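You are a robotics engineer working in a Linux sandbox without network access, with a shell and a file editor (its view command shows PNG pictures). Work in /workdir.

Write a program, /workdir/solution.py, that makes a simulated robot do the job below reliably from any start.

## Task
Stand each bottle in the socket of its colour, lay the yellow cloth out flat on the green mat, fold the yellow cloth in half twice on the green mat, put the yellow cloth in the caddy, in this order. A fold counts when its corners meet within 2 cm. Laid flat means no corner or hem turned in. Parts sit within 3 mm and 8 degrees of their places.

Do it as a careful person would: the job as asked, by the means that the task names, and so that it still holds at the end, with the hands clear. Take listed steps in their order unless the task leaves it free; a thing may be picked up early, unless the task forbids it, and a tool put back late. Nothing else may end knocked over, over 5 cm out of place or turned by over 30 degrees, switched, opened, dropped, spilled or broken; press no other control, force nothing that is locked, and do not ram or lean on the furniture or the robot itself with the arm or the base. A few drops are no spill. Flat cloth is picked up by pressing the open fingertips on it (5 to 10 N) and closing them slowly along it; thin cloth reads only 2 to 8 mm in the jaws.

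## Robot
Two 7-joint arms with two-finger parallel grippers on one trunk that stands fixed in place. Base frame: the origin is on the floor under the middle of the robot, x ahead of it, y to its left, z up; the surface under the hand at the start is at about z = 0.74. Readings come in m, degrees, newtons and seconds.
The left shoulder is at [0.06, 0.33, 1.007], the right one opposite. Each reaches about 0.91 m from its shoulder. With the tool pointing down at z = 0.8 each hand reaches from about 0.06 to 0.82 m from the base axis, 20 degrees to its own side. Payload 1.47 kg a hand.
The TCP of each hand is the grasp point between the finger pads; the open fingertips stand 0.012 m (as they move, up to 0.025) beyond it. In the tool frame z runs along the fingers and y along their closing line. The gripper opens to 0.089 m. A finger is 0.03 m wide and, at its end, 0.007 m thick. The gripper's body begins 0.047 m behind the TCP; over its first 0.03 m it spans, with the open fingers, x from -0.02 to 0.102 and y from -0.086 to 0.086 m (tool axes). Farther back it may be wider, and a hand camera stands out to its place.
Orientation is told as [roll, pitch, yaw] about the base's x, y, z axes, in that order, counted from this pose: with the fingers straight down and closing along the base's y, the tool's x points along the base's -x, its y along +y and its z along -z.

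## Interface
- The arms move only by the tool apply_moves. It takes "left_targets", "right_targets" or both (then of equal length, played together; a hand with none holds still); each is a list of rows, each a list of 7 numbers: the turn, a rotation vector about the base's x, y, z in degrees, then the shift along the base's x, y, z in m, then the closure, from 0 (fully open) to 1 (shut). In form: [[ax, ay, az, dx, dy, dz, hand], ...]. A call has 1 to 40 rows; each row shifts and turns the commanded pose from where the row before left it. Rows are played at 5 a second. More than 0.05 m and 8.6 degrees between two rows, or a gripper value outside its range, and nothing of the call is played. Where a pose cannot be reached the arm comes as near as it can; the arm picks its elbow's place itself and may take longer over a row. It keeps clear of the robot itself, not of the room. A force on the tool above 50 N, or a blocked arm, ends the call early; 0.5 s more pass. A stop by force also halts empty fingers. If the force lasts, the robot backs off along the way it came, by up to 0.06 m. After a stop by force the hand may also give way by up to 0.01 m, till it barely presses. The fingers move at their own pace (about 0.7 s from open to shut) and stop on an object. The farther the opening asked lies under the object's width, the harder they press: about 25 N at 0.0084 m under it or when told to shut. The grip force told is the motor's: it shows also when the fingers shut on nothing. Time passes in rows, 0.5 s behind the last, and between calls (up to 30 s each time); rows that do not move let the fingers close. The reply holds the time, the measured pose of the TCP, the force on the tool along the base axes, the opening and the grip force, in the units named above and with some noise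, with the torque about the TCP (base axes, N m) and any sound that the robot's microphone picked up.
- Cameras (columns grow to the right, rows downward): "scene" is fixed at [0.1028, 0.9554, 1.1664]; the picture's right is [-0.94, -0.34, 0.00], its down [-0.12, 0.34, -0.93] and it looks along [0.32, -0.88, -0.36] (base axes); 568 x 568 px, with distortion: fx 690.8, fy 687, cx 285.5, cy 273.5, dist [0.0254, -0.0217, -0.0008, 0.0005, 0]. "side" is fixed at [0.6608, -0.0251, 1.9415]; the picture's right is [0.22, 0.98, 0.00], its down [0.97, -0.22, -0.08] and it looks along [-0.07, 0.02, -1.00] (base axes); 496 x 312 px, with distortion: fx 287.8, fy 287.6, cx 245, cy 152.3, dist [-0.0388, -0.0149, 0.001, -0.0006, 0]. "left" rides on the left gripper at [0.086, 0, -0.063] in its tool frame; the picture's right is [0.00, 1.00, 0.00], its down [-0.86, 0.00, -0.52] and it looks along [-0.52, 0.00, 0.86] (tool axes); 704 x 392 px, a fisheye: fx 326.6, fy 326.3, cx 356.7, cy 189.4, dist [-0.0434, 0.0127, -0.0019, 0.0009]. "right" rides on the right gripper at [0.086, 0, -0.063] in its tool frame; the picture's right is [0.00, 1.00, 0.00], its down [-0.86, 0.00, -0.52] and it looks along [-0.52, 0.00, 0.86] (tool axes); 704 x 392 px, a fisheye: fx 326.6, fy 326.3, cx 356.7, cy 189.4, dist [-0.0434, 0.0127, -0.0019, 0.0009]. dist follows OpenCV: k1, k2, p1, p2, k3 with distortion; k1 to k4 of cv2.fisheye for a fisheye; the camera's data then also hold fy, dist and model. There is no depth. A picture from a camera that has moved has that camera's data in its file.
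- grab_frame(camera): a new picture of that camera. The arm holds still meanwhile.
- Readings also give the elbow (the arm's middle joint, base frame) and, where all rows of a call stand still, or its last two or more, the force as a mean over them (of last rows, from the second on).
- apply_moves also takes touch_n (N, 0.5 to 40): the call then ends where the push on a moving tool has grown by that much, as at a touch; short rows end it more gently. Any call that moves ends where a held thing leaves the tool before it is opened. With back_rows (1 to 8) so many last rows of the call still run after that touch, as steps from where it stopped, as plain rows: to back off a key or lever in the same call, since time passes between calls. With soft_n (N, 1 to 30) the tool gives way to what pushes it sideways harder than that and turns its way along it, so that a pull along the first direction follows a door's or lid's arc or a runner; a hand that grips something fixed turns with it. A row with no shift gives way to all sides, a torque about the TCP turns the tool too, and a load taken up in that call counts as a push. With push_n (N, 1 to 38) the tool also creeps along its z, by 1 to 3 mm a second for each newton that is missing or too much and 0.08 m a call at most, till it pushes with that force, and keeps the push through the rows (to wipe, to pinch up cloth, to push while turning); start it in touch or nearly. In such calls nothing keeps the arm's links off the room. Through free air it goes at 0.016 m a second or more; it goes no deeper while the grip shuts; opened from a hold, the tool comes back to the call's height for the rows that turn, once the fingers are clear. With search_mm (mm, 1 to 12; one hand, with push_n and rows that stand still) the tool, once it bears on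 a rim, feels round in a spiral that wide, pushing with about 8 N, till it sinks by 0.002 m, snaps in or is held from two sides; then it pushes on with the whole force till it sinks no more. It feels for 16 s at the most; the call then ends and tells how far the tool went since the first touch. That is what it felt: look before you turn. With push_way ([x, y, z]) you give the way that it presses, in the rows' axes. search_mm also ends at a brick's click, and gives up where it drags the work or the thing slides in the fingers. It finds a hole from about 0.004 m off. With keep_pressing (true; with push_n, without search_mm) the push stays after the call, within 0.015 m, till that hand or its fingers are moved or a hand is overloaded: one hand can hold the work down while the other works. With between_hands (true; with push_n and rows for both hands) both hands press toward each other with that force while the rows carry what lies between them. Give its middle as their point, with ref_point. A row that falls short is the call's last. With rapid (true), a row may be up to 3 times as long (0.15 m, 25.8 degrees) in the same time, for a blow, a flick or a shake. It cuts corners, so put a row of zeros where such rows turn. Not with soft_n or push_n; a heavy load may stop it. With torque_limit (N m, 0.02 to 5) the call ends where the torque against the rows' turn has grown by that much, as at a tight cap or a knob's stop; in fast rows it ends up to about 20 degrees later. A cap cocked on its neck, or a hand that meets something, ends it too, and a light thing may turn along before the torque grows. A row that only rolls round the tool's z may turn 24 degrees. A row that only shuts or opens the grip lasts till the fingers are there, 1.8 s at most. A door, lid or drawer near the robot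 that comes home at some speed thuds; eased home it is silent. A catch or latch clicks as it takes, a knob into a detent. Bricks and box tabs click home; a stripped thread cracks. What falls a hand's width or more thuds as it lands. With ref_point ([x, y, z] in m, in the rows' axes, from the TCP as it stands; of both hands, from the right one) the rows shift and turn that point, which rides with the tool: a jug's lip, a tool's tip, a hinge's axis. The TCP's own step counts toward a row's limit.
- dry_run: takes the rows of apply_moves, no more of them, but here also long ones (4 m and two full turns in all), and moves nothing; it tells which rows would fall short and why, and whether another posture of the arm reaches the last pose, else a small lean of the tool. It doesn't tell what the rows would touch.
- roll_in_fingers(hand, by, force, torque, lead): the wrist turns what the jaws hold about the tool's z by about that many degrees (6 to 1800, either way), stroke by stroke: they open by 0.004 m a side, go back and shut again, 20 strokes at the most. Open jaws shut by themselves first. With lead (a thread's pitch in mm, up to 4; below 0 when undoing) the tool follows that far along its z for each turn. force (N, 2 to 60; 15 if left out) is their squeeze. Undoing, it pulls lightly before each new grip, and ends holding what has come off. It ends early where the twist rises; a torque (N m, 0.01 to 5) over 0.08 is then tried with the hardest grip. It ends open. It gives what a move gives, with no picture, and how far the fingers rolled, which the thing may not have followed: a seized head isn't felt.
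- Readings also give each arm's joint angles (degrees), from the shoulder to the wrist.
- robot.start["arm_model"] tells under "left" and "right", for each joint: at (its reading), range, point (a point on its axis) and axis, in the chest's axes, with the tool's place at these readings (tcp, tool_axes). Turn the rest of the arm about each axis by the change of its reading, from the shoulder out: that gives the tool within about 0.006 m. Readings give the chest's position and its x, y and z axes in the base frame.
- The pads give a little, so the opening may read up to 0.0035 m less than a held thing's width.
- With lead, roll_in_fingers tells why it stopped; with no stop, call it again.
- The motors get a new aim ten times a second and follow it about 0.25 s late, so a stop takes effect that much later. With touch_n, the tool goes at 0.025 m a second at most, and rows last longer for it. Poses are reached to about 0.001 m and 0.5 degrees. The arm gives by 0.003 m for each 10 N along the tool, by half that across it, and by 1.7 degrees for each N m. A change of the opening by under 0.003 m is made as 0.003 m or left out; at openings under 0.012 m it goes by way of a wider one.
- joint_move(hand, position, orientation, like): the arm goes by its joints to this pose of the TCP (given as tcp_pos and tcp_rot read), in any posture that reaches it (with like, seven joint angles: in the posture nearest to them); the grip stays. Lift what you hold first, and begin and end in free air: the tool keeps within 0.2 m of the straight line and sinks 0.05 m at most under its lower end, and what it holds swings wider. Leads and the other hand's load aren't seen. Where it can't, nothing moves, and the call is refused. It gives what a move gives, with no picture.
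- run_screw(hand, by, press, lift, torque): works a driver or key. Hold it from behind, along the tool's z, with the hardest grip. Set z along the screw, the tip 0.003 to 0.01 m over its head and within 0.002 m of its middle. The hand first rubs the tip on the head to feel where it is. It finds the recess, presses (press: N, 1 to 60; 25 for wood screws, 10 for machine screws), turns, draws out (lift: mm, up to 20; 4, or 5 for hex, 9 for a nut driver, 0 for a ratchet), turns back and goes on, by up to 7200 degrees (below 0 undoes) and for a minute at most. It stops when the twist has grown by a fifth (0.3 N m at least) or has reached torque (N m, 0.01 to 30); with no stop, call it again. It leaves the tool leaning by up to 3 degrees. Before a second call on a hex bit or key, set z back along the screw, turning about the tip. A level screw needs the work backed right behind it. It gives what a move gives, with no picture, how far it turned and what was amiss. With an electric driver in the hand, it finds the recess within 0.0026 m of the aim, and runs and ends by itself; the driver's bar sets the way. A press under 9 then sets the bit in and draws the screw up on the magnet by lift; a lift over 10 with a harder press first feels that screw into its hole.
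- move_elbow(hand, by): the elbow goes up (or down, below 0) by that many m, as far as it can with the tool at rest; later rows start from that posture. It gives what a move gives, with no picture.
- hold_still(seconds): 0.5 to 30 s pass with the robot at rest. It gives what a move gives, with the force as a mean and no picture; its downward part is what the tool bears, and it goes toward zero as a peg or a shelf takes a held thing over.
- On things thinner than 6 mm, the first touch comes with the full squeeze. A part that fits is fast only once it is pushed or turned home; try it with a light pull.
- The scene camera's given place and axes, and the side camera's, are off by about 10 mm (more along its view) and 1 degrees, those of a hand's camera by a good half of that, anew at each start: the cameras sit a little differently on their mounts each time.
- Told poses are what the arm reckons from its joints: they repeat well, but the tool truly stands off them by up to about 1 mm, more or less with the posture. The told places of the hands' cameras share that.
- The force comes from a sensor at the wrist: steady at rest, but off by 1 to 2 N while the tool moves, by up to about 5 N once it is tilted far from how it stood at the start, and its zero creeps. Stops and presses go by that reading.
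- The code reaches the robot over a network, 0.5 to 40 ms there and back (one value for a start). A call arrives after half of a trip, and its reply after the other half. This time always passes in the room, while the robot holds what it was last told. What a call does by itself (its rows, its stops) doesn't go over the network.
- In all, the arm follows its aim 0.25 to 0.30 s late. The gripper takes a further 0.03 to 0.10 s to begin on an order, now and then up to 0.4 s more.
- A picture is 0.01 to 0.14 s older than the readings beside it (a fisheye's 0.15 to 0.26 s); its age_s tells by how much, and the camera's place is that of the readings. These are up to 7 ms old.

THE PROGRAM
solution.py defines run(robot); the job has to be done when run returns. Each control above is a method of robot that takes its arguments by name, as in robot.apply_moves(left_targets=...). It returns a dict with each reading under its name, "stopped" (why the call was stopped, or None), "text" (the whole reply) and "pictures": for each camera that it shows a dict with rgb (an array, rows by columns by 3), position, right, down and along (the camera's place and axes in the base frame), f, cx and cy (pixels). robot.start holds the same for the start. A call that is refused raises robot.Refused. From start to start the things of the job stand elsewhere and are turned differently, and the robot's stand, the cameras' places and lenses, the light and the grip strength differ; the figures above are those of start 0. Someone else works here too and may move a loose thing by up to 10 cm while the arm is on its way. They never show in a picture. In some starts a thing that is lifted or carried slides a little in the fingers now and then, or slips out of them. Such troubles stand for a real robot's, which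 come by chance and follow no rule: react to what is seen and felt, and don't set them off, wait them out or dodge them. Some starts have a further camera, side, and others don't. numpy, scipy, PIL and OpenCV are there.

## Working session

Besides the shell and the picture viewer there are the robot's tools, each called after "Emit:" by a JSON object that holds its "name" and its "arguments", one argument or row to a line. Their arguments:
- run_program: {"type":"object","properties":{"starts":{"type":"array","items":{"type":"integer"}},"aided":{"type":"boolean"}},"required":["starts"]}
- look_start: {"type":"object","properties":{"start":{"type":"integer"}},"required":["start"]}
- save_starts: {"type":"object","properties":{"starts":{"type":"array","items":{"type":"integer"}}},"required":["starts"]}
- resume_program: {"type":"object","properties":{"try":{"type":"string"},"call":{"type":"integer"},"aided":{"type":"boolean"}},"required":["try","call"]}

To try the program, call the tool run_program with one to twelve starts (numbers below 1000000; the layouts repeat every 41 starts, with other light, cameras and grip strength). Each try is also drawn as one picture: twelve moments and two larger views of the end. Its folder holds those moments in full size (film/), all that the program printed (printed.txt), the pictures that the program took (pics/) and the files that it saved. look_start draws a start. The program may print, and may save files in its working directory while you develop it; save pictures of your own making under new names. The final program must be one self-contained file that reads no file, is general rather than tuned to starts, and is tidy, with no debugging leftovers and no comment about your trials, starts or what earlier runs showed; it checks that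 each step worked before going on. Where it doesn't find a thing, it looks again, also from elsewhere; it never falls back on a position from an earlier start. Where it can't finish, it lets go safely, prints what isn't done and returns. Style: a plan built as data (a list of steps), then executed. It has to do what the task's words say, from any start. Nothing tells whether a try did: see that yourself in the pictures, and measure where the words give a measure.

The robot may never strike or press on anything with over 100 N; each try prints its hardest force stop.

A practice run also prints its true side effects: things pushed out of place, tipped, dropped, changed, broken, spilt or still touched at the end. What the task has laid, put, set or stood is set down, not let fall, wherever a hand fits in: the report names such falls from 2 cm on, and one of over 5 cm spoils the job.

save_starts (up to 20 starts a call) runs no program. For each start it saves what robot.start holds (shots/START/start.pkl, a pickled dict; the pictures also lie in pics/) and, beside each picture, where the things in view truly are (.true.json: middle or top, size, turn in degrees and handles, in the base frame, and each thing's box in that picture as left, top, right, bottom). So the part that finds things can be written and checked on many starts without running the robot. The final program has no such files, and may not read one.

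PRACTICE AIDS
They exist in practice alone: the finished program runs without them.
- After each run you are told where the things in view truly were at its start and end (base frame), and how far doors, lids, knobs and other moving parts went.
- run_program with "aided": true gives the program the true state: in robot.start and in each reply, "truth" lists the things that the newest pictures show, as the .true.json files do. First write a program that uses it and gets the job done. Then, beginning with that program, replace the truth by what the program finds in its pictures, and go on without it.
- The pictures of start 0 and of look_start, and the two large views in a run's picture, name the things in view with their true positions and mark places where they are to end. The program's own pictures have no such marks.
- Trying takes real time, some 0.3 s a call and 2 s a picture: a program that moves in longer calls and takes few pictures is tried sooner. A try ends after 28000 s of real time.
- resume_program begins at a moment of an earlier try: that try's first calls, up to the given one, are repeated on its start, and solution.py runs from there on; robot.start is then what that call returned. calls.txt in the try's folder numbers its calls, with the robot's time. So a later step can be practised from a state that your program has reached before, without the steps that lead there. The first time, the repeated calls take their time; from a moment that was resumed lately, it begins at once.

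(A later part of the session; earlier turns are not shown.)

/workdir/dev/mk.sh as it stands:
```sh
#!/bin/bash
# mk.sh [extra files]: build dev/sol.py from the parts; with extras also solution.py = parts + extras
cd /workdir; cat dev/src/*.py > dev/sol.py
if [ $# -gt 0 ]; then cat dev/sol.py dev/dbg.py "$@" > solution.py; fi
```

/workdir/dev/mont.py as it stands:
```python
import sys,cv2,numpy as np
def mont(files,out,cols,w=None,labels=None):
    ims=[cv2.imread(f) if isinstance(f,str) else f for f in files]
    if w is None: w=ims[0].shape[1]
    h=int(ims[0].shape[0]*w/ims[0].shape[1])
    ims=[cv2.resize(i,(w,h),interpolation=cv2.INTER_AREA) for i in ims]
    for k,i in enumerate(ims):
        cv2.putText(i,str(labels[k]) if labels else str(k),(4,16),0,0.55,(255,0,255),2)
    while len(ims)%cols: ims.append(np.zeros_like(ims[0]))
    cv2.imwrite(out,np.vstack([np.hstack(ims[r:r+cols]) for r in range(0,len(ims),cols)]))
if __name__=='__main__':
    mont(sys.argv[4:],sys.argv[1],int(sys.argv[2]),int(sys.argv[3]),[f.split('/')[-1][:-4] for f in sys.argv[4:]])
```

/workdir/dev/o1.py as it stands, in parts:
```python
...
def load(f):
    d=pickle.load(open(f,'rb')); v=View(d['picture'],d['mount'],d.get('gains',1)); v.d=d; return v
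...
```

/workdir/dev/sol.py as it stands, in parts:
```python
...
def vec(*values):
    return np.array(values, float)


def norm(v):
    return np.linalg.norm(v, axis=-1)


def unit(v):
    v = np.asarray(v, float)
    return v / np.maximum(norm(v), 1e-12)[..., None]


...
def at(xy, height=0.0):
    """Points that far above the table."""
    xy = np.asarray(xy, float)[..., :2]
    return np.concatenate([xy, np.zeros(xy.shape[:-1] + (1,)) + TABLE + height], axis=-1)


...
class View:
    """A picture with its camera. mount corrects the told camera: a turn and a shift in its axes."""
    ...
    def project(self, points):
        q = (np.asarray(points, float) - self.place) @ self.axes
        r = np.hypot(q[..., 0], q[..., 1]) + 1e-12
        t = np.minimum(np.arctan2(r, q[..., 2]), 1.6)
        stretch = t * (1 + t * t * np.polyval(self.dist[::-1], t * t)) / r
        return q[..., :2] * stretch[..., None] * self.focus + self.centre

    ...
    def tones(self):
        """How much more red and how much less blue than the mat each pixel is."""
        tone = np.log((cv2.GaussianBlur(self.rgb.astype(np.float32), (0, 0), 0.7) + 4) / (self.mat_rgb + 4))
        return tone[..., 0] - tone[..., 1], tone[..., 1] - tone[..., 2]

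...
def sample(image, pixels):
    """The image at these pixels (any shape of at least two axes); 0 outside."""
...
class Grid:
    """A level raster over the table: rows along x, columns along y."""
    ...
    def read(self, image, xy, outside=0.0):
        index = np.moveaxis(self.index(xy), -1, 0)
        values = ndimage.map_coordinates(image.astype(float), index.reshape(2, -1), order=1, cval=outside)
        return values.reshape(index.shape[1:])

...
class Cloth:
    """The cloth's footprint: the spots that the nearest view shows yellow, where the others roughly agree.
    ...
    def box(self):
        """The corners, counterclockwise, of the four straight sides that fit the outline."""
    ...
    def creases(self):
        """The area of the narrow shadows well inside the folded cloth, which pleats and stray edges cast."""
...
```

```bash
cd /workdir/runs; for s in 224 225 239 218 232; do echo "== $s"; sed -n '/== fold_second/,/# TROUBLE/p' 161_start$s/log.txt | awk '/# TROUBLE/{exit} {print}' | tail -6 | cut -c1-330; done; echo; sed -n '/== stow/,/# TROUBLE/p' 161_start205/log.txt | awk '/# TROUBLE/{exit} {print}' | tail -5 | cut -c1-300; grep -B3 'TROUBLE present' 161_start205/log.txt | cut -c1-300
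```

```text
== 224
   . tuck left [-162.0, 89.0, 127.0, 160.0, -47.0, 80.0, 30.0] [-166.0, 84.0, 128.0, 160.0, -43.0, 75.0, 26.0] [[-0.21, 0.44, 1.07], [-0.22, 0.38, 1.14]] t462.3 r1 
   . n1 t463.3 r1 l[0.281, 0.4805, 0.9222] y214 l[26.0, -10.0] F[1.6, -1.5, 0.0] g82.1 b[0.37 1.1 ] p[0.35 1.12] 
   . tuck left [-172.0, 93.0, 123.0, 163.0, -46.0, 77.0, 28.0] [-174.0, 88.0, 124.0, 164.0, -43.0, 73.0, 25.0] [[-0.23, 0.4, 1.04], [-0.23, 0.35, 1.12]] t464.3 r1 
   . n1 t465.1 r1 l[0.2681, 0.4836, 0.9122] y220 l[31.0, -12.0] F[2.0, -1.8, 0.3] g82.1 b[0.36 1.03] p[0.32 1.1 ] 
   . tuck left [-176.0, 106.0, 116.0, 165.0, -52.0, 84.0, 32.0] [-175.0, 107.0, 116.0, 165.0, -52.0, 84.0, 32.0] [[-0.22, 0.4, 0.94], [-0.25, 0.36, 1.03]] t466.1 r2 
   . n1 t467.5 r1 l[0.2618, 0.4854, 0.9075] y223 l[33.0, -13.0] F[2.0, -2.1, 0.1] g78.8 b[0.37 0.97] p[0.32 1.  ]  left hand out of reach, approached as far as the arm can: row 1 (row 1: joint 1, 2 at its end (1 is at the shoulder); short by 0.01 m and 4.0 degrees)
== 225
   . n3 t558.9 r1 l[0.3236, 0.4844, 0.9132] y220 l[30.0, -12.0] F[-0.2, 0.1, -0.2] g80.9 b[0.42 1.1 ] p[0.42 1.1 ] 
   . tuck left [-164.0, 93.0, 115.0, 162.0, -55.0, 70.0, 38.0] [-168.0, 86.0, 116.0, 163.0, -49.0, 64.0, 34.0] [[-0.21, 0.44, 1.05], [-0.22, 0.4, 1.14]] t560.0 r1 
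   . n1 t561.2 r1 l[0.3179, 0.4876, 0.9036] y226 l[34.0, -14.0] F[-0.1, 0.0, -0.2] g78.0 b[0.38 1.12] p[0.38 1.12] 
   . n1 t562.1 r1 l[0.313, 0.4918, 0.8939] y231 l[39.0, -16.0] F[-0.3, 0.1, -0.4] g78.0 b[0.39 1.03] p[0.36 1.11] 
   . tuck left [-176.0, 104.0, 101.0, 165.0, -60.0, 71.0, 40.0] [-175.0, 105.0, 101.0, 165.0, -61.0, 72.0, 41.0] [[-0.22, 0.4, 0.94], [-0.25, 0.39, 1.03]] t563.0 r1 
   . n1 t563.7 r1 l[0.3119, 0.4938, 0.891] y234 l[41.0, -16.0] F[-0.4, -0.1, -0.5] g78.0 b[0.39 0.96] p[0.36 1.01]  left hand out of reach, approached as far as the arm can: row 1 (row 1: joint 1, 2 at its end (1 is at the shoulder); short by 0.009 m and 5.0 degrees)
== 239
   . tuck left [-156.0, 92.0, 119.0, 159.0, -55.0, 75.0, 39.0] [-160.0, 85.0, 120.0, 160.0, -50.0, 68.0, 35.0] [[-0.2, 0.47, 1.06], [-0.21, 0.42, 1.14]] t477.3 r1 
   . n1 t478.0 r1 l[0.3263, 0.4841, 0.9136] y220 l[31.0, -12.0] F[0.1, 0.2, 0.0] g81.2 b[0.41 1.12] p[0.41 1.12] 
   . n1 t479.5 r1 l[0.321, 0.4875, 0.9038] y226 l[35.0, -14.0] F[0.1, 0.0, -0.1] g77.9 b[0.39 1.11] p[0.39 1.11] 
   . n1 t480.5 r1 l[0.3165, 0.4909, 0.8946] y232 l[40.0, -15.0] F[0.5, 0.6, -0.3] g77.9 b[0.39 1.04] p[0.37 1.09] 
   . tuck left [-176.0, 102.0, 101.0, 166.0, -60.0, 68.0, 40.0] [-176.0, 102.0, 101.0, 166.0, -60.0, 68.0, 40.0] [[-0.22, 0.4, 0.95], [-0.25, 0.39, 1.04]] t481.4 r1 
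   . n1 t482.1 r1 l[0.3147, 0.4933, 0.891] y234 l[41.0, -16.0] F[-0.3, 0.3, -0.3] g77.9 b[0.4  0.96] p[0.36 1.03]  left hand out of reach, approached as far as the arm can: row 1 (row 1: joint 1, 2 at its end (1 is at the shoulder); short by 0.008 m and 4.0 degrees)
== 218
   . n1 t745.0 r1 l[0.2633, 0.5011, 0.8758] y243 l[48.0, -18.0] F[0.1, 0.4, 0.0] g75.2 b[0.28 1.08] p[0.27 1.09] 
   . n1 t745.9 r1 l[0.2543, 0.504, 0.8666] y249 l[53.0, -20.0] F[-0.4, 0.9, 0.3] g75.2 b[0.27 1.08] p[0.27 1.08] 
   . tuck left [-23.0, -93.0, -94.0, 167.0, -44.0, 64.0, 21.0] [-85.0, -23.0, -6.0, 166.0, 52.0, 73.0, -54.0] [[0.05, 0.27, 1.3], [0.14, 0.27, 1.3]] t748.9 r3 
   . n2 t750.0 r2 l[0.2536, 0.504, 0.8155] y249 l[52.0, -20.0] F[0.1, 0.5, 0.2] g75.2 b[0.33 1.31] p[0.33 1.31] 
   . n22 t755.8 r6 l[0.2903, 0.4894, 0.7259] y249 l[52.0, -20.0] F[-0.2, 0.6, 0.0] g75.2 b[0.43 1.28] p[0.43 1.28] 
   . n14 t757.3 r1 l[0.2872, 0.4908, 0.7271] y250 l[52.0, -21.0] F[-0.6, 2.0, -3.2] g64.0 b[0.43 1.28] p[0.39 1.29]  stopped in row 5 (left hand): the force on the tool passed its limit at 68 N (the readings are from after the stop); the commanded pose is now the measured one
== 232
   . n1 t747.7 r1 l[0.2654, 0.495, 0.8754] y243 l[48.0, -18.0] F[-0.1, -1.4, 1.2] g75.2 b[0.27 1.1 ] p[0.27 1.1 ] 
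   . n1 t748.6 r1 l[0.2565, 0.4981, 0.8657] y249 l[53.0, -20.0] F[0.3, -2.0, 1.6] g75.2 b[0.26 1.1 ] p[0.26 1.1 ] 
   . tuck left [-24.0, -89.0, -93.0, 169.0, -41.0, 62.0, 19.0] [-90.0, -24.0, 0.0, 167.0, 54.0, 74.0, -54.0] [[0.06, 0.26, 1.3], [0.15, 0.26, 1.3]] t751.6 r3 
   . n2 t752.6 r1 l[0.256, 0.4978, 0.816] y249 l[53.0, -20.0] F[0.7, -1.6, 1.1] g75.2 b[0.32 1.3 ] p[0.32 1.3 ] 
   . n23 t758.2 r5 l[0.2944, 0.486, 0.7258] y249 l[52.0, -20.0] F[0.2, -1.7, 0.8] g75.2 b[0.43 1.28] p[0.43 1.28] 
   . n14 t759.4 r1 l[0.2917, 0.4861, 0.7257] y250 l[52.0, -20.0] F[-0.1, -1.6, -1.6] g67.8 b[0.42 1.28] p[0.39 1.29]  stopped in row 3 (left hand): the force on the tool passed its limit at 50 N (the readings are from after the stop); the commanded pose is now the measured one

   . n8 t669.2 r2 l[0.3158, 0.4977, 0.8969] y220 l[33.0, -24.0] F[0.2, -0.2, 0.5] g78.0 b[0.39 1.18] p[0.39 1.18] 
   . n3 t671.1 r2 l[0.299, 0.5121, 0.8658] y235 l[46.0, -32.0] F[0.3, 0.0, 0.2] g74.0 b[0.4  1.15] p[0.4  1.15] 
   . n2 t672.5 r1 l[0.299, 0.5123, 0.8156] y235 l[46.0, -32.0] F[-0.1, -0.3, 0.0] g74.0 b[0.43 1.15] p[0.43 1.15] 
   . n22 t678.3 r5 l[0.3326, 0.489, 0.7258] y235 l[46.0, -32.0] F[0.2, 0.0, 0.2] g74.0 b[0.52 1.11] p[0.52 1.11] 
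   . n12 t679.9 r5 l[0.3298, 0.4902, 0.7282] y236 l[46.0, -33.0] F[0.5, -0.2, -0.1] g64.8 b[0.51 1.11] p[0.48 1.13]  stopped in row 6 (left hand): the force on the tool passed its limit at 69 N (the readings are from after the stop); the commanded pose is now the measured one
# look 42 fold_first A0.53 box 156 162 315 318 f8 s4 |0.52 z 2 13 20 20 d 9 20 xy 5 9 t531
== present_strip call? 531.9
   . n14 t534.8 r2 r[0.4088, -0.0384, 1.0339] y-180 l[13.0, 0.0] F[-0.8, -0.1, -0.6] g56.4 b[-0.46  1.24] p[-0.39  1.22]  the right forearm leant on something, up to 72 N stopped in row 8 (right hand): the arm was blocked (forearm on something outside); the commanded pose is now the measured one
# TROUBLE present_strip stopped in row 8 (right hand): the arm was blocked (forearm on somethi t534
```

```bash
cd /workdir/runs; for s in 205 210 216 218 221 224 225 227 232 239; do echo "== $s"; grep '^# look' 161_start$s/log.txt | grep -B1 -A2 'fold_first' | cut -c8-130 | head -4; done; cat ../dev/src/40_bottles.py
```

```text
== 205
40 pull_square A1.05 box 312 315 317 319 f6 s5 |0.99 z 1 1 8 16 d 309 309 437 444 t490
42 fold_first A0.53 box 156 162 315 318 f8 s4 |0.52 z 2 13 20 20 d 9 20 xy 5 9 t531
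44 present_strip A0.53 box 158 158 314 318 f9 s4 ax-90 r224 |0.52 z 2 13 20 20 d 9 20 xy 5 9 t540
46 present_strip A0.49 box 156 175 258 329 f6 s63 ax-21 r2 |0.50 z 2 8 13 20 d 6 20 xy 4 9 t568
== 210
38 pull_square A1.04 box 311 311 316 319 f6 s7 |1.00 z 1 3 3 18 d 311 312 435 449 t441
40 fold_first A0.53 box 158 159 316 320 f5 s5 |0.53 z 1 1 3 25 d 5 36 xy 4 26 t485
42 present_strip A0.49 box 155 176 260 329 f16 s62 ax-21 r2 |0.50 z 1 1 3 24 d 5 31 xy 4 20 t508
44 fold_second A0.27 box 158 159 161 163 f5 s4 c46 |0.27 z 29 1 3 4 D31 -1,-4 1,9 4,10 -3,-15 t569
== 216
36 pull_square A1.04 box 313 314 315 316 f8 s5 |1.00 z 1 1 1 1 d 312 313 439 448 t376
38 fold_first A0.53 box 159 161 314 317 f3 s2 |0.52 z 1 1 2 3 d 6 6 xy 6 6 t404
40 present_strip A0.48 box 156 174 253 326 f13 s61 ax-20 r1 |0.49 z 1 -1 0 3 d 6 6 xy 6 6 t429
42 fold_second A0.27 box 157 158 159 165 f5 s1 c0 |0.27 z 1 9 9 3 D10 1,2 -3,-2 4,-1 -3,2 t491
== 218
50 iron A1.04 box 313 315 317 318 f12 s3 |0.99 z 1 1 1 18 d 303 307 429 445 t674
52 fold_first A0.53 box 159 161 314 319 f7 s3 |0.49 z 1 8 1 20 d 17 24 xy 14 15 t705
54 present_strip A0.48 box 149 176 257 331 f14 s57 ax-21 r5 |0.49 z 1 6 1 20 d 13 22 xy 12 12 t730
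56 fold_second A0.48 box 150 177 257 331 f15 s58 |0.49 z 1 7 1 20 d 13 24 xy 12 14 t780
== 221
32 iron A1.04 box 313 314 315 316 f10 s5 |1.00 z 1 4 11 17 d 302 306 425 446 t385
34 fold_first A0.53 box 158 160 317 320 f5 s2 |0.53 z 1 1 13 19 d 14 24 xy 6 17 t423
36 present_strip A0.50 box 157 175 264 334 f18 s60 ax-21 r4 |0.50 z 1 1 13 16 d 13 21 xy 5 14 t445
38 fold_second A0.27 box 158 159 159 160 f4 s1 c18 |0.26 z 29 1 8 4 D30 -1,-6 0,4 5,8 -4,-6 t508
== 224
32 pull_square A1.05 box 314 315 317 317 f5 s6 |1.00 z 2 9 1 2 d 314 314 443 447 t382
34 fold_first A0.54 box 160 163 317 318 f5 s1 |0.51 z 1 1 2 4 d 5 5 xy 4 5 t416
36 present_strip A0.49 box 157 177 258 330 f15 s64 ax-21 r1 |0.50 z 1 1 2 4 d 4 5 xy 4 4 t448
38 fold_second A0.49 box 157 177 256 331 f16 s63 |0.50 z 1 1 2 4 d 4 5 xy 4 4 t483
== 225
44 pull_square A1.03 box 312 314 314 315 f11 s3 |0.99 z 1 1 2 19 d 306 307 430 443 t488
46 fold_first A0.52 box 156 160 313 315 f8 s4 |0.52 z 6 6 9 22 d 5 20 xy 4 12 t517
48 present_strip A0.48 box 155 175 252 326 f9 s69 ax-21 r3 |0.49 z 6 2 4 22 d 5 20 xy 4 11 t544
50 fold_second A0.47 box 154 175 251 326 f9 s69 |0.49 z 6 2 4 22 d 5 20 xy 4 11 t578
== 227
40 draw A1.04 box 313 314 315 317 f11 s3 |1.00 z 1 3 2 22 d 306 309 428 450 t427
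42 fold_first A0.54 box 159 162 319 320 f6 s5 |0.53 z 1 1 4 22 d 8 26 xy 8 16 t460
44 present_strip A0.49 box 156 177 257 331 f13 s65 ax-21 r4 |0.50 z 1 1 4 20 d 8 23 xy 8 13 t482
46 fold_second A0.26 box 157 157 158 160 f5 s0 c5 |0.27 z 12 1 3 4 D12 -2,-2 -2,-1 5,3 -1,0 t550
== 232
76 pull_square A1.03 box 309 309 315 316 f7 s10 |0.99 z 1 6 6 21 d 309 311 439 443 t669
78 fold_first A0.53 box 157 161 313 316 f5 s6 |0.52 z 2 7 4 1 d 5 46 xy 1 46 t709
80 present_strip A0.49 box 153 171 266 327 f13 s50 ax-20 r2 |0.50 z 2 7 2 1 d 5 46 xy 0 46 t733
== 239
30 pull_square A1.04 box 314 314 314 317 f10 s3 |1.00 z 13 10 4 1 d 294 302 431 431 t377
32 fold_first A0.52 box 157 159 308 317 f10 s5 |0.52 z 14 11 1 2 d 14 22 xy 8 19 t412
34 present_strip A0.47 box 158 173 248 322 f15 s60 ax-20 r6 |0.48 z 14 10 0 2 d 14 21 xy 8 19 t442
36 present_strip A0.47 box 159 178 237 319 f14 s68 ax-21 r1 |0.48 z 14 10 -3 2 d 14 22 xy 8 18 t464


# ---------------------------------------------------------------- the bottles

LOW_CARRY, HIGH_CARRY = 0.035, 0.135        # lifts that clear the caddy's rim, and the other bottles


def bottle_points(places, without=None):
    """Points all over these bottles."""
    shapes = [circles(at(xy, FLOOR), UP, np.vstack([b.profile[1::2], (b.top, 0.002)]), 12)[0]
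              for b, xy in places.items() if b != without]
    return np.vstack([np.zeros((0, 3)), *shapes])


@dataclass
class Hold:
    """A hand round an upright bottle at xy, leaning about its closing line."""
    bottle: Bottle
    xy: np.ndarray
    yaw: float
    lean: float

    def pose(self, lift=0.0, shut=False):
        pose = Pose(vec(0, 0, 0), self.yaw, self.lean * heading(self.yaw), 0.0 if shut else 2 * self.bottle.radius + 0.016)
        return replace(pose, tip=at(self.xy, max(FLOOR + self.bottle.top - 0.040, 0.068) + lift) + TIP * pose.axes[:, 2])

    def toward(self, other, t):
        return replace(self, xy=self.xy + t * (other.xy - self.xy), yaw=self.yaw + t * (other.yaw - self.yaw))


def plan_carry(job, bottle, lift):
    """The hand and its holds at the bottle and at the socket that leave the most room, or None."""
    source, target = job.bottles[bottle], in_caddy(job.caddy, bottle.socket)
    others = bottle_points(job.bottles, bottle)
    if lift < HIGH_CARRY and any(to_segment(xy, source, target) < b.radius + bottle.radius + 0.008
                                 for b, xy in job.bottles.items() if b != bottle):
        return None
    options = []
    for hand in HANDS:
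        astray = max(abs(y - np.clip(y, *OWN_SIDE[hand])) for y in (source[1], target[1]))
        for lean in (0, -12, 12, -24, 24):
            ends = []
            for xy in (source, target):
                holds = [Hold(bottle, xy, yaw * SIDE[hand], lean) for yaw in range(0, 360, 15)]
                holds = [h for h in holds if yaw_fits(hand, h.pose(), 50) and slack(hand, h.pose(lift)) > 0.004]
                ends.append([(min(clearance(h.pose(), others), 0.012), h) for h in holds])
            options += [(min(a, b) + 0.1 * (a + b) - 2e-5 * abs(p.yaw - q.yaw) - 2e-4 * abs(lean) - 0.2 * astray
                         - 1e-5 * abs(p.yaw - easy_yaw(hand, source)), hand, p, q)
                        for a, p in ends[0] for b, q in ends[1] if min(a, b) > 0.002]
    for _, hand, grasp, seat in sorted(options, key=lambda o: -o[0])[:40]:
        way = (replace(grasp.toward(seat, t).pose(lift), gap=2 * bottle.radius) for t in np.linspace(0, 1, 10))
        if all(clearance(pose, others) > 0.004 for pose in way):
            return hand, grasp, seat, lift
    return None


def seated(job, bottle):
    return bottle in job.bottles and norm(job.bottles[bottle] - in_caddy(job.caddy, bottle.socket)) < 0.005


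def grips(arms, hand, bottle):
    return abs(arms.gap(hand) - 2 * bottle.radius) < 0.004


def take_bottle(job, hand, grasp, way):
    """Looks at the bottle once more from over it and grips it. Gives the hold."""
    arms, bottle = job.arms, grasp.bottle
    job.rest(OTHER[hand])
    job.rise(hand, height=HOVER)
    arms.travel({hand: above(hand, grasp.pose())}, rest=2)
    xy, share = fit_bottle([arms.look(hand)], bottle, job.bottles.pop(bottle))
    if share < 0.35 or norm(xy - grasp.xy) > 0.006:
        raise Trouble(f"the {bottle.name} bottle is not where it was")
    grasp = replace(grasp, xy=xy)
    arms.tuck(hand, [grasp.pose(), *way])
    arms.go({hand: above(hand, grasp.pose(), HOVER - 0.015)})
    if arms.meets(hand, grasp.pose(), 5):
        raise Trouble(f"the hand met something at the {bottle.name} bottle")
    arms.set_gap([hand], 0.0)
    if not grips(arms, hand, bottle):
        raise Trouble(f"the fingers missed the {bottle.name} bottle")
    return grasp


def leave_bottle(job, hand, hold):
    """Opens, rises and looks where the bottle stands."""
    arms, pose = job.arms, replace(job.arms.pose(hand), gap=hold.pose().gap)
    arms.set_gap([hand], pose.gap, rest=2)
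    arms.go({hand: [pose.shifted(0.04 * UP), above(hand, pose, max(HOVER, pose.tip[2] - TABLE + 0.04))]}, step=0.02, rest=2)
    xy, share = fit_bottle([arms.look(hand)], hold.bottle, hold.xy)
    if share > 0.35:
        job.bottles[hold.bottle] = xy


def carry_bottle(arms, hand, grasp, seat, lift):
    """Takes the bottle over its socket, gently and feeling for it. Tells whether it got there."""
    arms.go({hand: grasp.pose(lift, True)}, step=0.012, rest=1)
    legs = int(max(norm(seat.xy - grasp.xy) / 0.05, abs(seat.yaw - grasp.yaw) / 50)) + 1
    for leg in range(1, legs + 1):
        pose = grasp.toward(seat, leg / legs).pose(lift, True)
        arms.tuck(hand, [pose], stray=0.007)
        if not grips(arms, hand, grasp.bottle) or arms.meets(hand, pose, 2.5):
            return False
    return grips(arms, hand, grasp.bottle)


def lower_bottle(arms, hand, hold):
    """Lowers the bottle until it bears. Tells whether that is as deep as the floor."""
    if arms.meets(hand, hold.pose(-0.003, True), 3.5, 0.004) and arms.pose(hand).tip[2] > hold.pose(0.003).tip[2]:
        arms.play({hand: [[0] * 7] * 5}, push_n=5, push_way=[0, 0, -1])
    return arms.pose(hand).tip[2] < hold.pose(0.015).tip[2]


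def seat_bottle(arms, hand, seat):
    """Lowers the bottle into its socket, feeling for it if it bears on the rim. Tells whether it went in."""
    if not lower_bottle(arms, hand, seat) and grips(arms, hand, seat.bottle):
        arms.play({hand: [[0] * 7] * 3}, push_n=8, push_way=[0, 0, -1], search_mm=6)
    return arms.pose(hand).tip[2] < seat.pose(0.015).tip[2]


def stand_back(job, hand, grasp, seat):
    """Stands a bottle that has slid in the fingers on the tray's floor, at the nearest place on its way."""
    arms, way, room = job.arms, seat.xy - grasp.xy, TRAY - grasp.bottle.radius - 0.012
    came = share = np.clip((arms.pose(hand).tcp[:2] - grasp.xy) @ way / (way @ way), 0, 1)
    while share > 0 and (abs(turned(grasp.toward(seat, share).xy - job.caddy[:2], -job.caddy[2])) > room).any():
        share = max(share - 0.02, 0)
    spot = grasp.toward(seat, share)
    if arms.holds(hand) and share < came:
        lift = max(arms.pose(hand).tip[2] - spot.pose().tip[2], 2 * LOW_CARRY + 0.008)
        arms.go({hand: [grasp.toward(seat, came).pose(lift, True), spot.pose(lift, True)]}, step=0.008)
    if arms.holds(hand):
        lower_bottle(arms, hand, spot)
    leave_bottle(job, hand, spot)


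def stand_bottle(job):
    """Stands the bottle that is easiest to get at in its socket."""
    arms, waiting = job.arms, [b for b in job.bottles if not seated(job, b)]
    plans = (plan_carry(job, b, lift) for lift in (LOW_CARRY, HIGH_CARRY) for b in waiting)
    hand, grasp, seat, lift = next(filter(None, plans), (None,) * 4)
    if hand is None:
        raise Trouble("the hands can't get at any bottle")
    grasp = take_bottle(job, hand, grasp, [grasp.pose(lift), seat.pose(lift), seat.pose(), above(hand, seat.pose())])
    if not (carry_bottle(arms, hand, grasp, seat, lift) and seat_bottle(arms, hand, seat)):
        stand_back(job, hand, grasp, seat)
        raise Trouble(f"the {seat.bottle.name} bottle slid in the fingers")
    leave_bottle(job, hand, seat)
    if bottles_stand(job):
        job.look_at_caddy(hand)


def bottles_stand(job):
    return all(seated(job, bottle) for bottle in BOTTLES)
```

```bash
cd /workdir/runs; cat > ../dev/st.py <<'E'
import glob,re,sys
for r in sorted(glob.glob('/workdir/runs/161_start*')+glob.glob('/workdir/runs/145_start*')):
    L=open(r+'/log.txt').read().split('\n'); p=None; pose=''
    for i,l in enumerate(L):
        if l.startswith('# pinched') and 'from 45' in l:
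            p=l.split()[2:4]; pose=re.findall(r'[lr]\[([\d.]+), ([-\d.]+), [\d.]+\] y(-?\d+) l\[([^\]]*)\]',L[i-1])
        m=re.match(r'# look \d+\+* spread\((\d)\??,(\d)\??\) A(\S+).*\|(\S+) z (-?\d+) (-?\d+) (-?\d+) (-?\d+)',l)
        if m and float(m[4])>0.9:
            z=[int(x) for x in m.groups()[4:]]; print(r[-12:-9],r[-3:],l.split()[3],'gap',p,'zLR',z[int(m[1])],z[int(m[2])],'rest',[z[k] for k in range(4) if k not in(int(m[1]),int(m[2]))],' '.join('%.2f,%.2f y%s'%(float(a),float(b),c) for a,b,c,d in pose))
E
python3 ../dev/st.py; grep -n '^# TROUBLE stand' 161_start208/log.txt; sed -n '1,/^# TROUBLE stand/p' 161_start208/log.txt | tail -16 | cut -c1-260
```

```text
145 156 spread(3,2) gap None zLR 17 15 rest [1, 3] 
145 157 spread(2,3) gap None zLR 6 15 rest [6, 1] 
145 158 spread(2,3) gap None zLR 1 14 rest [1, 1] 
145 159 spread(3,2) gap None zLR 20 13 rest [1, 3] 
145 159 spread(1,0) gap None zLR 16 33 rest [1, 1] 
145 160 spread(2,1) gap None zLR 13 17 rest [1, 2] 
145 160 spread(3,0) gap None zLR 11 15 rest [2, 1] 
145 160 spread(2,1) gap None zLR 13 22 rest [1, 1] 
145 161 spread(2,1) gap None zLR 18 19 rest [9, 1] 
145 161 spread(0,3?) gap None zLR 5 22 rest [1, 1] 
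145 162 spread(1?,0) gap None zLR 11 1 rest [1, 1] 
145 162 spread(0,3) gap None zLR 1 1 rest [18, 1] 
145 163 spread(1,0) gap None zLR 12 18 rest [10, 3] 
145 163 spread(2,3) gap None zLR 1 21 rest [1, 1] 
145 163 spread(3,2) gap None zLR 1 14 rest [8, 12] 
145 164 spread(1?,0) gap None zLR 15 23 rest [1, 1] 
145 164 spread(2,3) gap None zLR 15 20 rest [1, 1] 
145 165 spread(2,3) gap None zLR 1 1 rest [3, 1] 
145 165 spread(1,0) gap None zLR 27 1 rest [5, 1] 
145 165 spread(0,3) gap None zLR 6 20 rest [24, 6] 
145 166 spread(1,0) gap None zLR 13 11 rest [1, 13] 
145 166 spread(0?,3) gap None zLR 26 14 rest [11, 8] 
145 166 spread(0,1) gap None zLR 1 1 rest [9, 1] 
145 167 spread(2,3) gap None zLR 1 1 rest [3, 1] 
145 167 spread(1,2) gap None zLR 10 1 rest [1, 1] 
161 205 spread(2,3) gap None zLR 18 15 rest [1, 1] 
161 210 spread(3,2) gap None zLR 22 1 rest [1, 3] 
161 214 spread(3,0) gap None zLR 16 9 rest [1, 3] 
161 216 spread(2,3) gap None zLR 1 1 rest [1, 1] 
161 218 spread(3,0) gap None zLR 13 1 rest [1, 1] 
161 221 spread(3,2) gap None zLR 20 17 rest [1, 4] 
161 224 spread(2?,3) gap None zLR 1 1 rest [3, 11] 
161 225 spread(2,3) gap None zLR 2 15 rest [1, 1] 
161 227 spread(3,2) gap None zLR 20 2 rest [1, 2] 
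161 232 spread(3,2) gap None zLR 23 11 rest [1, 3] 
161 232 spread(2,1) gap None zLR 11 6 rest [1, 24] 
161 239 spread(1,0) gap None zLR 10 13 rest [4, 1] 
81:# TROUBLE stand_bottle the blue bottle slid in the fingers t167
   . n3 t140.3 r1 r[0.4188, -0.156, 0.8853] y-135 l[0.0, 0.0] F[-0.1, 0.1, 0.3] g54.3 b[-0.4   1.31] p[-0.4   1.31] 
   . tuck right [12.0, -10.0, 13.0, 137.0, 3.0, 52.0, -21.0] [-1.0, -10.0, 26.0, 137.0, 6.0, 53.0, -24.0] [[0.05, -0.31, 1.3], [0.09, -0.39, 1.31]] t141.4 r1 
   . n5 t142.9 r1 r[0.3182, -0.1175, 0.8845] y-135 l[0.0, 0.0] F[0.0, -0.2, 0.1] g60.8 b[-0.38  1.31] p[-0.39  1.31] 
   . n1 t143.8 r1 r[0.3173, -0.117, 0.8704] y-135 l[-0.0, -0.0] F[-0.1, 0.1, 0.2] g60.8 b[-0.38  1.31] p[-0.38  1.31] 
   . n15 t147.4 r2 r[0.3196, -0.1164, 0.797] y-135 l[0.0, 0.0] F[0.1, 0.0, 0.4] g60.8 b[-0.37  1.31] p[-0.37  1.32] 
   . n1 t148.9 r2 r[0.3195, -0.1162, 0.7972] y-135 l[0.0, 0.0] F[-0.2, 0.2, 0.3] g45.5 b[-0.37  1.32] p[-0.37  1.31] 
   . n4 t150.3 r1 r[0.3177, -0.1175, 0.8322] y-135 l[0.0, 0.0] F[0.0, 0.1, -1.5] g45.5 b[-0.38  1.32] p[-0.38  1.32] 
   . n9 t152.7 r2 r[0.3526, -0.0906, 0.8314] y-135 l[0.0, 0.0] F[-0.4, -0.1, -1.5] g45.5 b[-0.37  1.31] p[-0.37  1.31] 
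   . n9 t155.0 r3 r[0.3852, -0.064, 0.8327] y-135 l[-0.0, -0.0] F[-0.2, 0.1, -1.7] g45.5 b[-0.37  1.3 ] p[-0.37  1.3 ] 
   . n9 t157.4 r2 r[0.4181, -0.0364, 0.8315] y-135 l[-0.0, -0.0] F[-0.1, 0.0, -1.6] g45.5 b[-0.37  1.28] p[-0.37  1.28] 
   . n9 t159.8 r3 r[0.4525, -0.0102, 0.833] y-135 l[-0.0, -0.0] F[-0.2, 0.0, -1.7] g45.5 b[-0.36  1.25] p[-0.36  1.26] 
   . n9 t161.7 r2 r[0.4796, 0.0107, 0.8315] y-135 l[0.0, -0.0] F[0.3, -0.2, -0.1] g17.7 b[-0.35  1.23] p[-0.35  1.23]  stopped in row 8 (right hand): the held thing left the tool; the commanded pose is now the measured one
   . n12 t164.6 r4 r[0.4424, -0.0184, 0.8748] y-135 l[0.0, -0.0] F[0.0, 0.0, 0.0] g0.0 b[-0.37  1.28] p[-0.37  1.27] 
   . n3 t166.2 r1 r[0.4429, -0.0177, 0.875] y-135 l[0.0, -0.0] F[0.2, 0.0, 0.1] g61.1 b[-0.37  1.28] p[-0.37  1.28] 
   . n5 t167.8 r1 r[0.4418, -0.0178, 0.9147] y-135 l[0.0, 0.0] F[0.1, 0.1, 0.2] g61.1 b[-0.37  1.28] p[-0.37  1.28] 
# TROUBLE stand_bottle the blue bottle slid in the fingers t167
```

```bash
cd /workdir/runs; sed -n '/== fold_first/,/TROUBLE present/p' 161_start205/log.txt | tail -12 | cut -c1-300; cd ../dev; cat > v2.py <<'E'
import sys,glob,cv2,pickle,numpy as np
from mont import mont
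ims=[];lab=[]
for a in sys.argv[1:]:
    r,n=a.split(':'); d=pickle.load(open(glob.glob('/workdir/runs/%s*/v%03d.pkl'%(r,int(n)))[0],'rb'))
    im=d['picture']['rgb'][...,::-1]; h=cv2.cvtColor(np.ascontiguousarray(im),cv2.COLOR_BGR2HSV); m=(abs(h[...,0].astype(int)-23)<5)&(h[...,1]>150)
    y,x=np.argwhere(cv2.erode(m.astype('uint8'),np.ones((5,5))) >0).mean(0).astype(int); x=np.clip(x,110,594); y=np.clip(y,100,292)
    ims.append(cv2.resize(im[y-100:y+100,x-110:x+110],None,fx=2,fy=2,interpolation=cv2.INTER_CUBIC)); lab.append(a[-6:])
mont(ims,'/workdir/dev/m1.png',4,labels=lab)
E
python3 v2.py 161_start210:37 161_start210:39 161_start210:43 161_start210:44 161_start221:37 161_start221:38 161_start232:77 161_start227:45
```

```text
   . n5 t520.8 r4 l[0.4119, 0.4439, 0.843] y90 l[30.0, -1.0] F[0.2, -0.4, 0.2] g24.4 b[0.41 1.29] p[0.4 1.3] r[0.4109, 0.1815, 0.8419] y-90 l[34.0, 0.0] F[-0.8, -0.2, -0.9] g24.4 b[-0.12  1.24] p[-0.12  1.24] 
   . tuck right [-60.0, -51.0, 115.0, 108.0, 23.0, 34.0, -37.0] [-68.0, -40.0, 126.0, 109.0, -0.0, 31.0, -21.0] [[0.02, -0.12, 1.21], [0.09, -0.15, 1.26]] t522.1 r1 
   . n3 t523.4 r1 l[0.4117, 0.4442, 0.9403] y90 l[30.0, -1.0] F[-0.1, 0.1, 0.4] g24.4 b[0.4  1.24] p[0.41 1.24] r[0.4103, 0.1816, 0.9403] y-90 l[34.0, 0.0] F[-1.0, -0.3, -0.8] g24.4 b[-0.19  1.29] p[-0.19  1.29] 
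   . tuck left [26.0, -61.0, -51.0, 160.0, -50.0, 45.0, -77.0] [42.0, -81.0, -58.0, 158.0, -68.0, 64.0, -65.0] [[-0.12, 0.55, 1.08], [-0.15, 0.51, 1.16]] t525.4 r1 
   . tuck right [-63.0, -32.0, 118.0, 104.0, -3.0, 43.0, -24.0] [-66.0, -29.0, 123.0, 104.0, -10.0, 44.0, -20.0] [[0.03, -0.16, 1.25], [0.11, -0.2, 1.29]] t526.5 r1 
   . n11 t529.5 r2 l[0.4881, 0.4765, 1.0416] y166 l[23.0, -0.0] F[-0.1, 0.1, -0.1] g15.6 b[0.45 1.28] p[0.45 1.27] r[0.4883, 0.1489, 1.0411] y-166 l[24.0, -0.0] F[-0.7, -0.4, -0.2] g15.1 b[-0.2   1.29] p[-0.2   1.29] 
   . tuck right [-79.0, -34.0, 115.0, 81.0, 15.0, 65.0, 27.0] [-81.0, -32.0, 119.0, 81.0, 12.0, 65.0, 29.0] [[0.08, -0.15, 1.24], [0.13, -0.21, 1.29]] t530.5 r1 
   . n4 t531.9 r1 l[0.502, 0.4828, 1.06] y180 l[22.0, 0.0] F[0.2, -0.1, -0.1] g15.6 b[0.43 1.29] p[0.43 1.29] r[0.5024, 0.1432, 1.0599] y-180 l[22.0, -0.0] F[-0.9, -0.4, -0.3] g15.1 b[-0.21  1.28] p[-0.21  1.28] 
# look 42 fold_first A0.53 box 156 162 315 318 f8 s4 |0.52 z 2 13 20 20 d 9 20 xy 5 9 t531
== present_strip call? 531.9
   . n14 t534.8 r2 r[0.4088, -0.0384, 1.0339] y-180 l[13.0, 0.0] F[-0.8, -0.1, -0.6] g56.4 b[-0.46  1.24] p[-0.39  1.22]  the right forearm leant on something, up to 72 N stopped in row 8 (right hand): the arm was blocked (forearm on something outside); the commanded pose is now the measured one
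# TROUBLE present_strip stopped in row 8 (right hand): the arm was blocked (forearm on somethi t534
```

View /workdir/dev/m1.png

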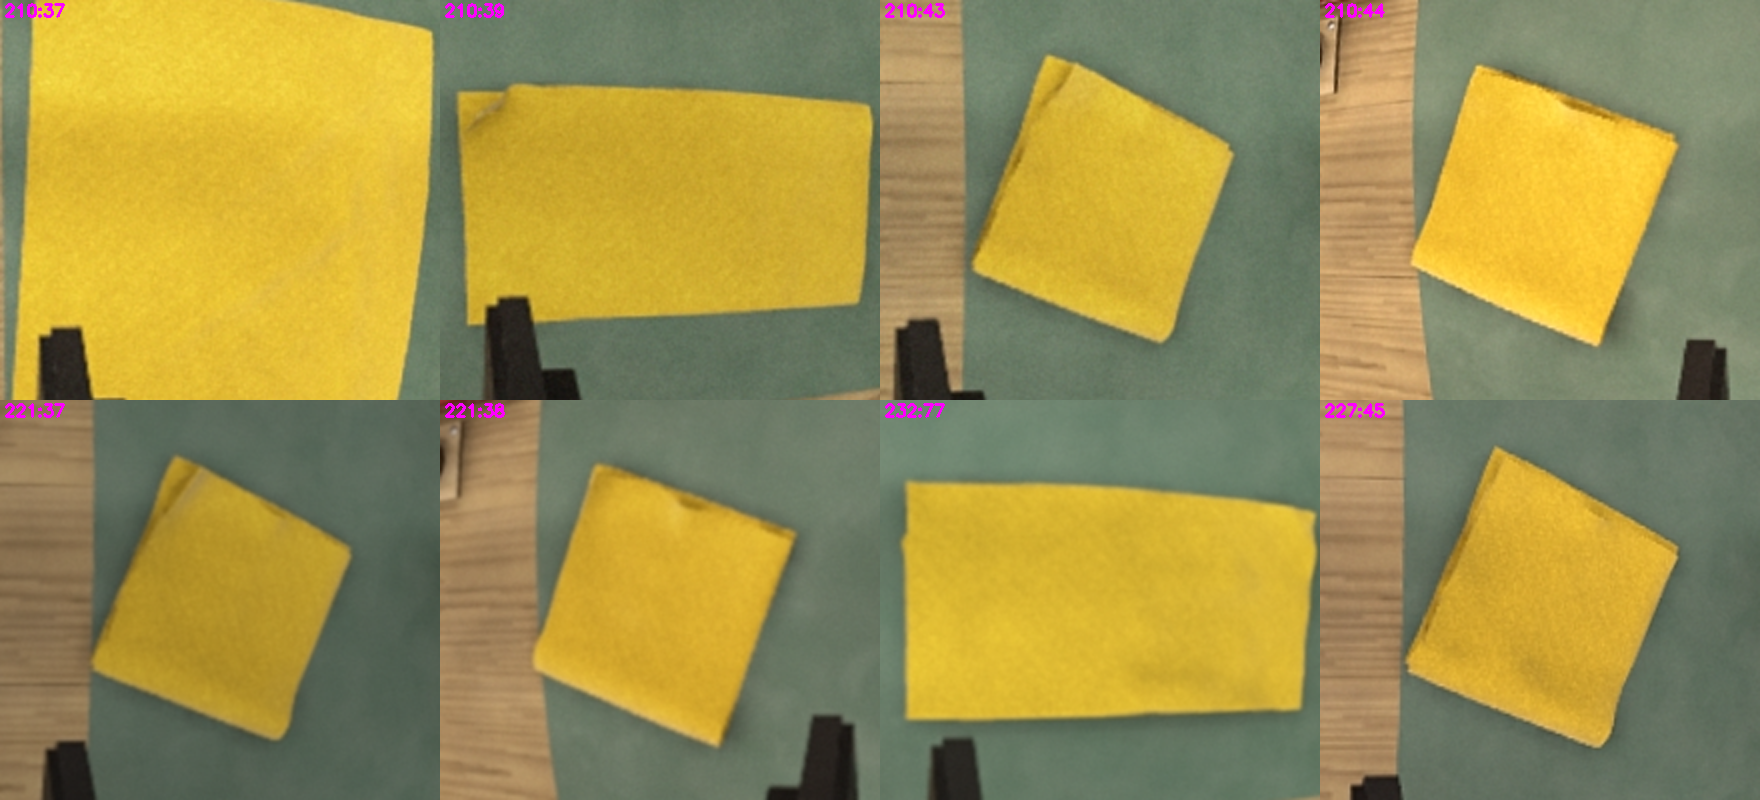

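```bash
cd /workdir/dev; cat > cu.py <<'E'
import glob,re,pickle,sys,numpy as np
from sol import *
def rise(views,corner,middle):
    grid=Grid(corner-0.05,corner+0.05,0.001); out=unit(corner-middle); tips=[]; ms=[]
    for v in views:
        m=ndimage.binary_opening(sample(v.tones()[1],v.project(at(grid.xy,0.002)))>0.4,iterations=1); ms.append(m)
    near=norm(grid.xy-corner)<0.04
    x=ms[0]^ms[1]
    thick=ndimage.distance_transform_edt(x)[near].max()
    return (x&near).sum(), (ms[0]&near).sum()-(ms[1]&near).sum(), thick
for r in sorted(glob.glob('/workdir/runs/161_start*')+glob.glob('/workdir/runs/145_start*')+glob.glob('/workdir/runs/16[0]_*')+glob.glob('/workdir/runs/15[78]_*')):
    L=[l for l in open(r+'/log.txt') if l.startswith('# look')]
    for a,b in zip(L,L[1:]+['']):
        kind='flat' if ' fold_first' in b and ' fold_first' not in a and 'A1.' in a else 'stack' if (' fold_second' in a or ' even_out' in a) and 'A0.2' in a else None
        if kind!=sys.argv[1]: continue
        n=int(re.match(r'# look (\d+)',a)[1]); ds=[pickle.load(open(r+'/v%03d.pkl'%k,'rb')) for k in (n-1,n)]
        V=[View(d['picture'],d['mount'],d['gains']) for d in ds]; c=Cloth(V,(vec(0.3,-0.2),vec(0.8,0.4))); box=c.box()
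        t=[x for x in ds[0]['truth'] if x['name']=='yellow cloth'][0] if 'truth' in ds[0] else None
        k=np.array(t['own_corners']); o=[]
        if kind=='flat':
            for d in ((1,1),(1,-1),(-1,1),(-1,-1)):
                q=box[np.argmax(box@d)]; i=np.argmin(norm(k[:,:2]-q)); o.append('z%2d x%4d %5d t%.0f'%(1000*(k[i,2]-.74),*rise(V,q,c.middle)))
        else:
            q=box[np.argmin(norm(box-np.median(k[:,:2],axis=0)))]; o.append('zmax%2d D%3d x%4d %5d t%.0f c%d'%(1000*(k[:,2].max()-.74),1000*norm(k[:,None]-k).max(),*rise(V,q,c.middle),1e6*c.creases()))
        print(r[-12:-9],r[-3:],' | '.join(o),flush=True)
E
./mk.sh; python3 -c "
import pickle;d=pickle.load(open('/workdir/runs/161_start210/v037.pkl','rb'));print(d.keys())"; timeout 280 python3 cu.py flat > cu1.txt & cd /workdir/dev; timeout 280 python3 cu.py stack > cu2.txt; wait; cat cu1.txt; sort -k3 cu2.txt
```

```text
dict_keys(['picture', 'hand', 'mount', 'gains', 'truth', 't', 'state'])
145 156 z20 x 171  -101 t4 | z 9 x 103    95 t2 | z 1 x 725  -537 t12 | z 3 x 443   321 t9
145 157 z 1 x 110   -38 t2 | z17 x 187   187 t4 | z 1 x 128    32 t2 | z 6 x 512   512 t15
145 158 z 1 x 102   102 t2 | z17 x 259   259 t4 | z 1 x 727  -669 t15 | z 1 x 174   128 t7
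145 159 z18 x 194    42 t3 | z 4 x  84     8 t1 | z 1 x1134  -556 t14 | z 3 x1214  1172 t16
145 160 z 7 x 147  -147 t3 | z14 x 270   270 t4 | z 2 x 805  -805 t12 | z 1 x 639   593 t12
145 160 z 8 x 279  -279 t4 | z10 x 275   207 t4 | z 1 x 490  -486 t15 | z 1 x 798   798 t10
145 160 z 7 x 173  -173 t3 | z13 x 198   156 t3 | z 4 x1099 -1099 t16 | z 1 x 837   837 t12
145 161 z 8 x 239  -159 t3 | z17 x 331   331 t6 | z 1 x1239 -1239 t17 | z 5 x 151   139 t4
145 161 z 4 x  89   -67 t1 | z25 x 645   645 t7 | z 1 x 467  -467 t5 | z 1 x  52   -12 t1
145 162 z 1 x 207   -83 t3 | z 1 x 344   344 t5 | z15 x 607  -607 t13 | z 1 x 860   860 t17
145 163 z 9 x 154  -154 t3 | z11 x 238   154 t3 | z 9 x1397 -1397 t18 | z 3 x 927   927 t12
145 163 z 1 x  65   -63 t1 | z17 x 205   175 t5 | z 1 x 799  -775 t16 | z 1 x 516   516 t6
145 164 z13 x 151  -113 t3 | z22 x 411   409 t6 | z 1 x 296  -164 t10 | z 1 x 653   595 t12
145 164 z 9 x 149  -149 t3 | z16 x 270   228 t5 | z 1 x 315  -231 t9 | z 1 x 767   765 t16
145 165 z 1 x 211  -211 t2 | z 1 x 250   192 t4 | z 1 x 919  -919 t14 | z 3 x 267   255 t8
145 165 z16 x 197  -197 t4 | z 1 x  39     7 t1 | z 4 x 274  -250 t8 | z 2 x1089  1089 t17
145 165 z 3 x  79    37 t1 | z11 x 115   111 t2 | z23 x 975  -975 t16 | z 6 x 511   395 t16
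145 166 z15 x 119   -57 t3 | z 9 x 161   161 t3 | z 1 x 675  -649 t13 | z 9 x1225  1225 t18
145 166 z14 x 256  -238 t4 | z16 x 198   198 t4 | z11 x 747  -747 t13 | z 4 x1386  1386 t18
145 166 z 1 x 107   107 t2 | z 1 x 293   291 t5 | z 1 x 941  -825 t14 | z 8 x1002  1000 t15
145 167 z 1 x  85    59 t2 | z 1 x 126    58 t3 | z 1 x1074 -1066 t13 | z 2 x 308   284 t12
145 167 z 7 x 160  -160 t3 | z 1 x  66   -18 t1 | z 1 x1118 -1118 t15 | z 1 x 460   392 t14
161 205 z 8 x 174   -26 t2 | z16 x 241   227 t4 | z 1 x 450  -450 t12 | z 1 x 593   527 t16
161 210 z18 x 266  -262 t5 | z 3 x  84   -60 t1 | z 1 x 802  -542 t20 | z 3 x1141   997 t18
161 214 z 9 x 308  -288 t5 | z 7 x  89    89 t2 | z 4 x 468  -384 t15 | z 1 x 855   759 t16
161 216 z 1 x  77    21 t1 | z 1 x  82   -26 t2 | z 1 x 434  -340 t8 | z 1 x 940   940 t16
161 218 z18 x 146   -18 t2 | z 1 x  79    59 t1 | z 1 x 400  -298 t13 | z 1 x1062  1042 t15
161 221 z17 x 209  -177 t3 | z11 x 183   183 t3 | z 1 x 194   -26 t7 | z 4 x 853   839 t16
161 224 z 1 x  75    75 t1 | z 2 x  50    20 t1 | z 9 x 685  -685 t17 | z 2 x 800   752 t17
161 225 z 2 x  66    66 t1 | z19 x 306   306 t5 | z 1 x1012 -1012 t11 | z 1 x 568   548 t16
161 227 z22 x 391  -391 t7 | z 2 x  57    13 t1 | z 1 x 239  -139 t10 | z 3 x 854   852 t17
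161 232 z 6 x 126   -24 t2 | z 6 x 187    -1 t3 | z21 x1131 -1067 t15 | z 1 x 990   720 t15
161 239 z10 x  54    20 t1 | z13 x 122   122 t3 | z 4 x1216 -1216 t20 | z 1 x 157   155 t6
145 161 zmax 4 D 27 x  45   -45 t1 c0
145 164 zmax 6 D 15 x 126  -112 t2 c0
145 166 zmax 6 D 18 x 128  -102 t4 c0
161 205 zmax 7 D 11 x 118   -14 t1 c0
145 165 zmax 8 D 10 x  84    84 t1 c158
145 159 zmax 8 D 13 x  73    33 t1 c0
145 163 zmax 8 D 13 x 171  -125 t3 c0
161 216 zmax 9 D  9 x 106  -106 t2 c0
160 159 zmax 9 D 10 x 149     7 t2 c0
145 159 zmax10 D  9 x  62    62 t1 c1
145 164 zmax10 D 22 x 106   -96 t2 c104
145 156 zmax10 D 28 x  72    70 t1 c394
145 156 zmax11 D 15 x 152    62 t2 c18
145 165 zmax11 D 15 x 250  -214 t3 c584
145 161 zmax11 D 25 x  44    14 t1 c39
161 227 zmax12 D 12 x 101   -67 t2 c5
145 166 zmax12 D 23 x  96   -50 t2 c569
145 163 zmax14 D 17 x  95   -87 t2 c197
145 167 zmax14 D 23 x 107    93 t1 c90
145 160 zmax14 D176 x  94   -64 t1 c1242
145 160 zmax14 D177 x  87   -87 t1 c1133
145 162 zmax15 D 15 x 215   -67 t4 c178
145 160 zmax15 D187 x  95   -87 t1 c857
145 163 zmax16 D 22 x  93   -63 t1 c159
145 163 zmax16 D 35 x 107  -103 t2 c1000
145 161 zmax18 D 29 x  91   -81 t2 c26
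145 165 zmax18 D175 x  89   -89 t1 c1018
145 157 zmax19 D 28 x 117   -97 t3 c1
145 157 zmax19 D 32 x 140  -102 t3 c64
145 158 zmax20 D 19 x 212  -146 t3 c0
145 162 zmax20 D 21 x 222   -86 t4 c587
145 166 zmax20 D 45 x  95    29 t1 c655
145 158 zmax21 D 29 x 139   -37 t2 c49
145 161 zmax21 D 35 x 143   -73 t2 c283
145 165 zmax21 D181 x 155  -155 t2 c1121
145 167 zmax23 D 32 x  55     3 t1 c428
145 166 zmax24 D 50 x  49     3 t1 c692
157 158 zmax25 D 24 x 236  -116 t3 c7
158 158 zmax27 D 34 x 437   -45 t4 c1769
161 221 zmax29 D 29 x  48     6 t1 c18
161 210 zmax29 D 31 x  97   -97 t1 c46
```

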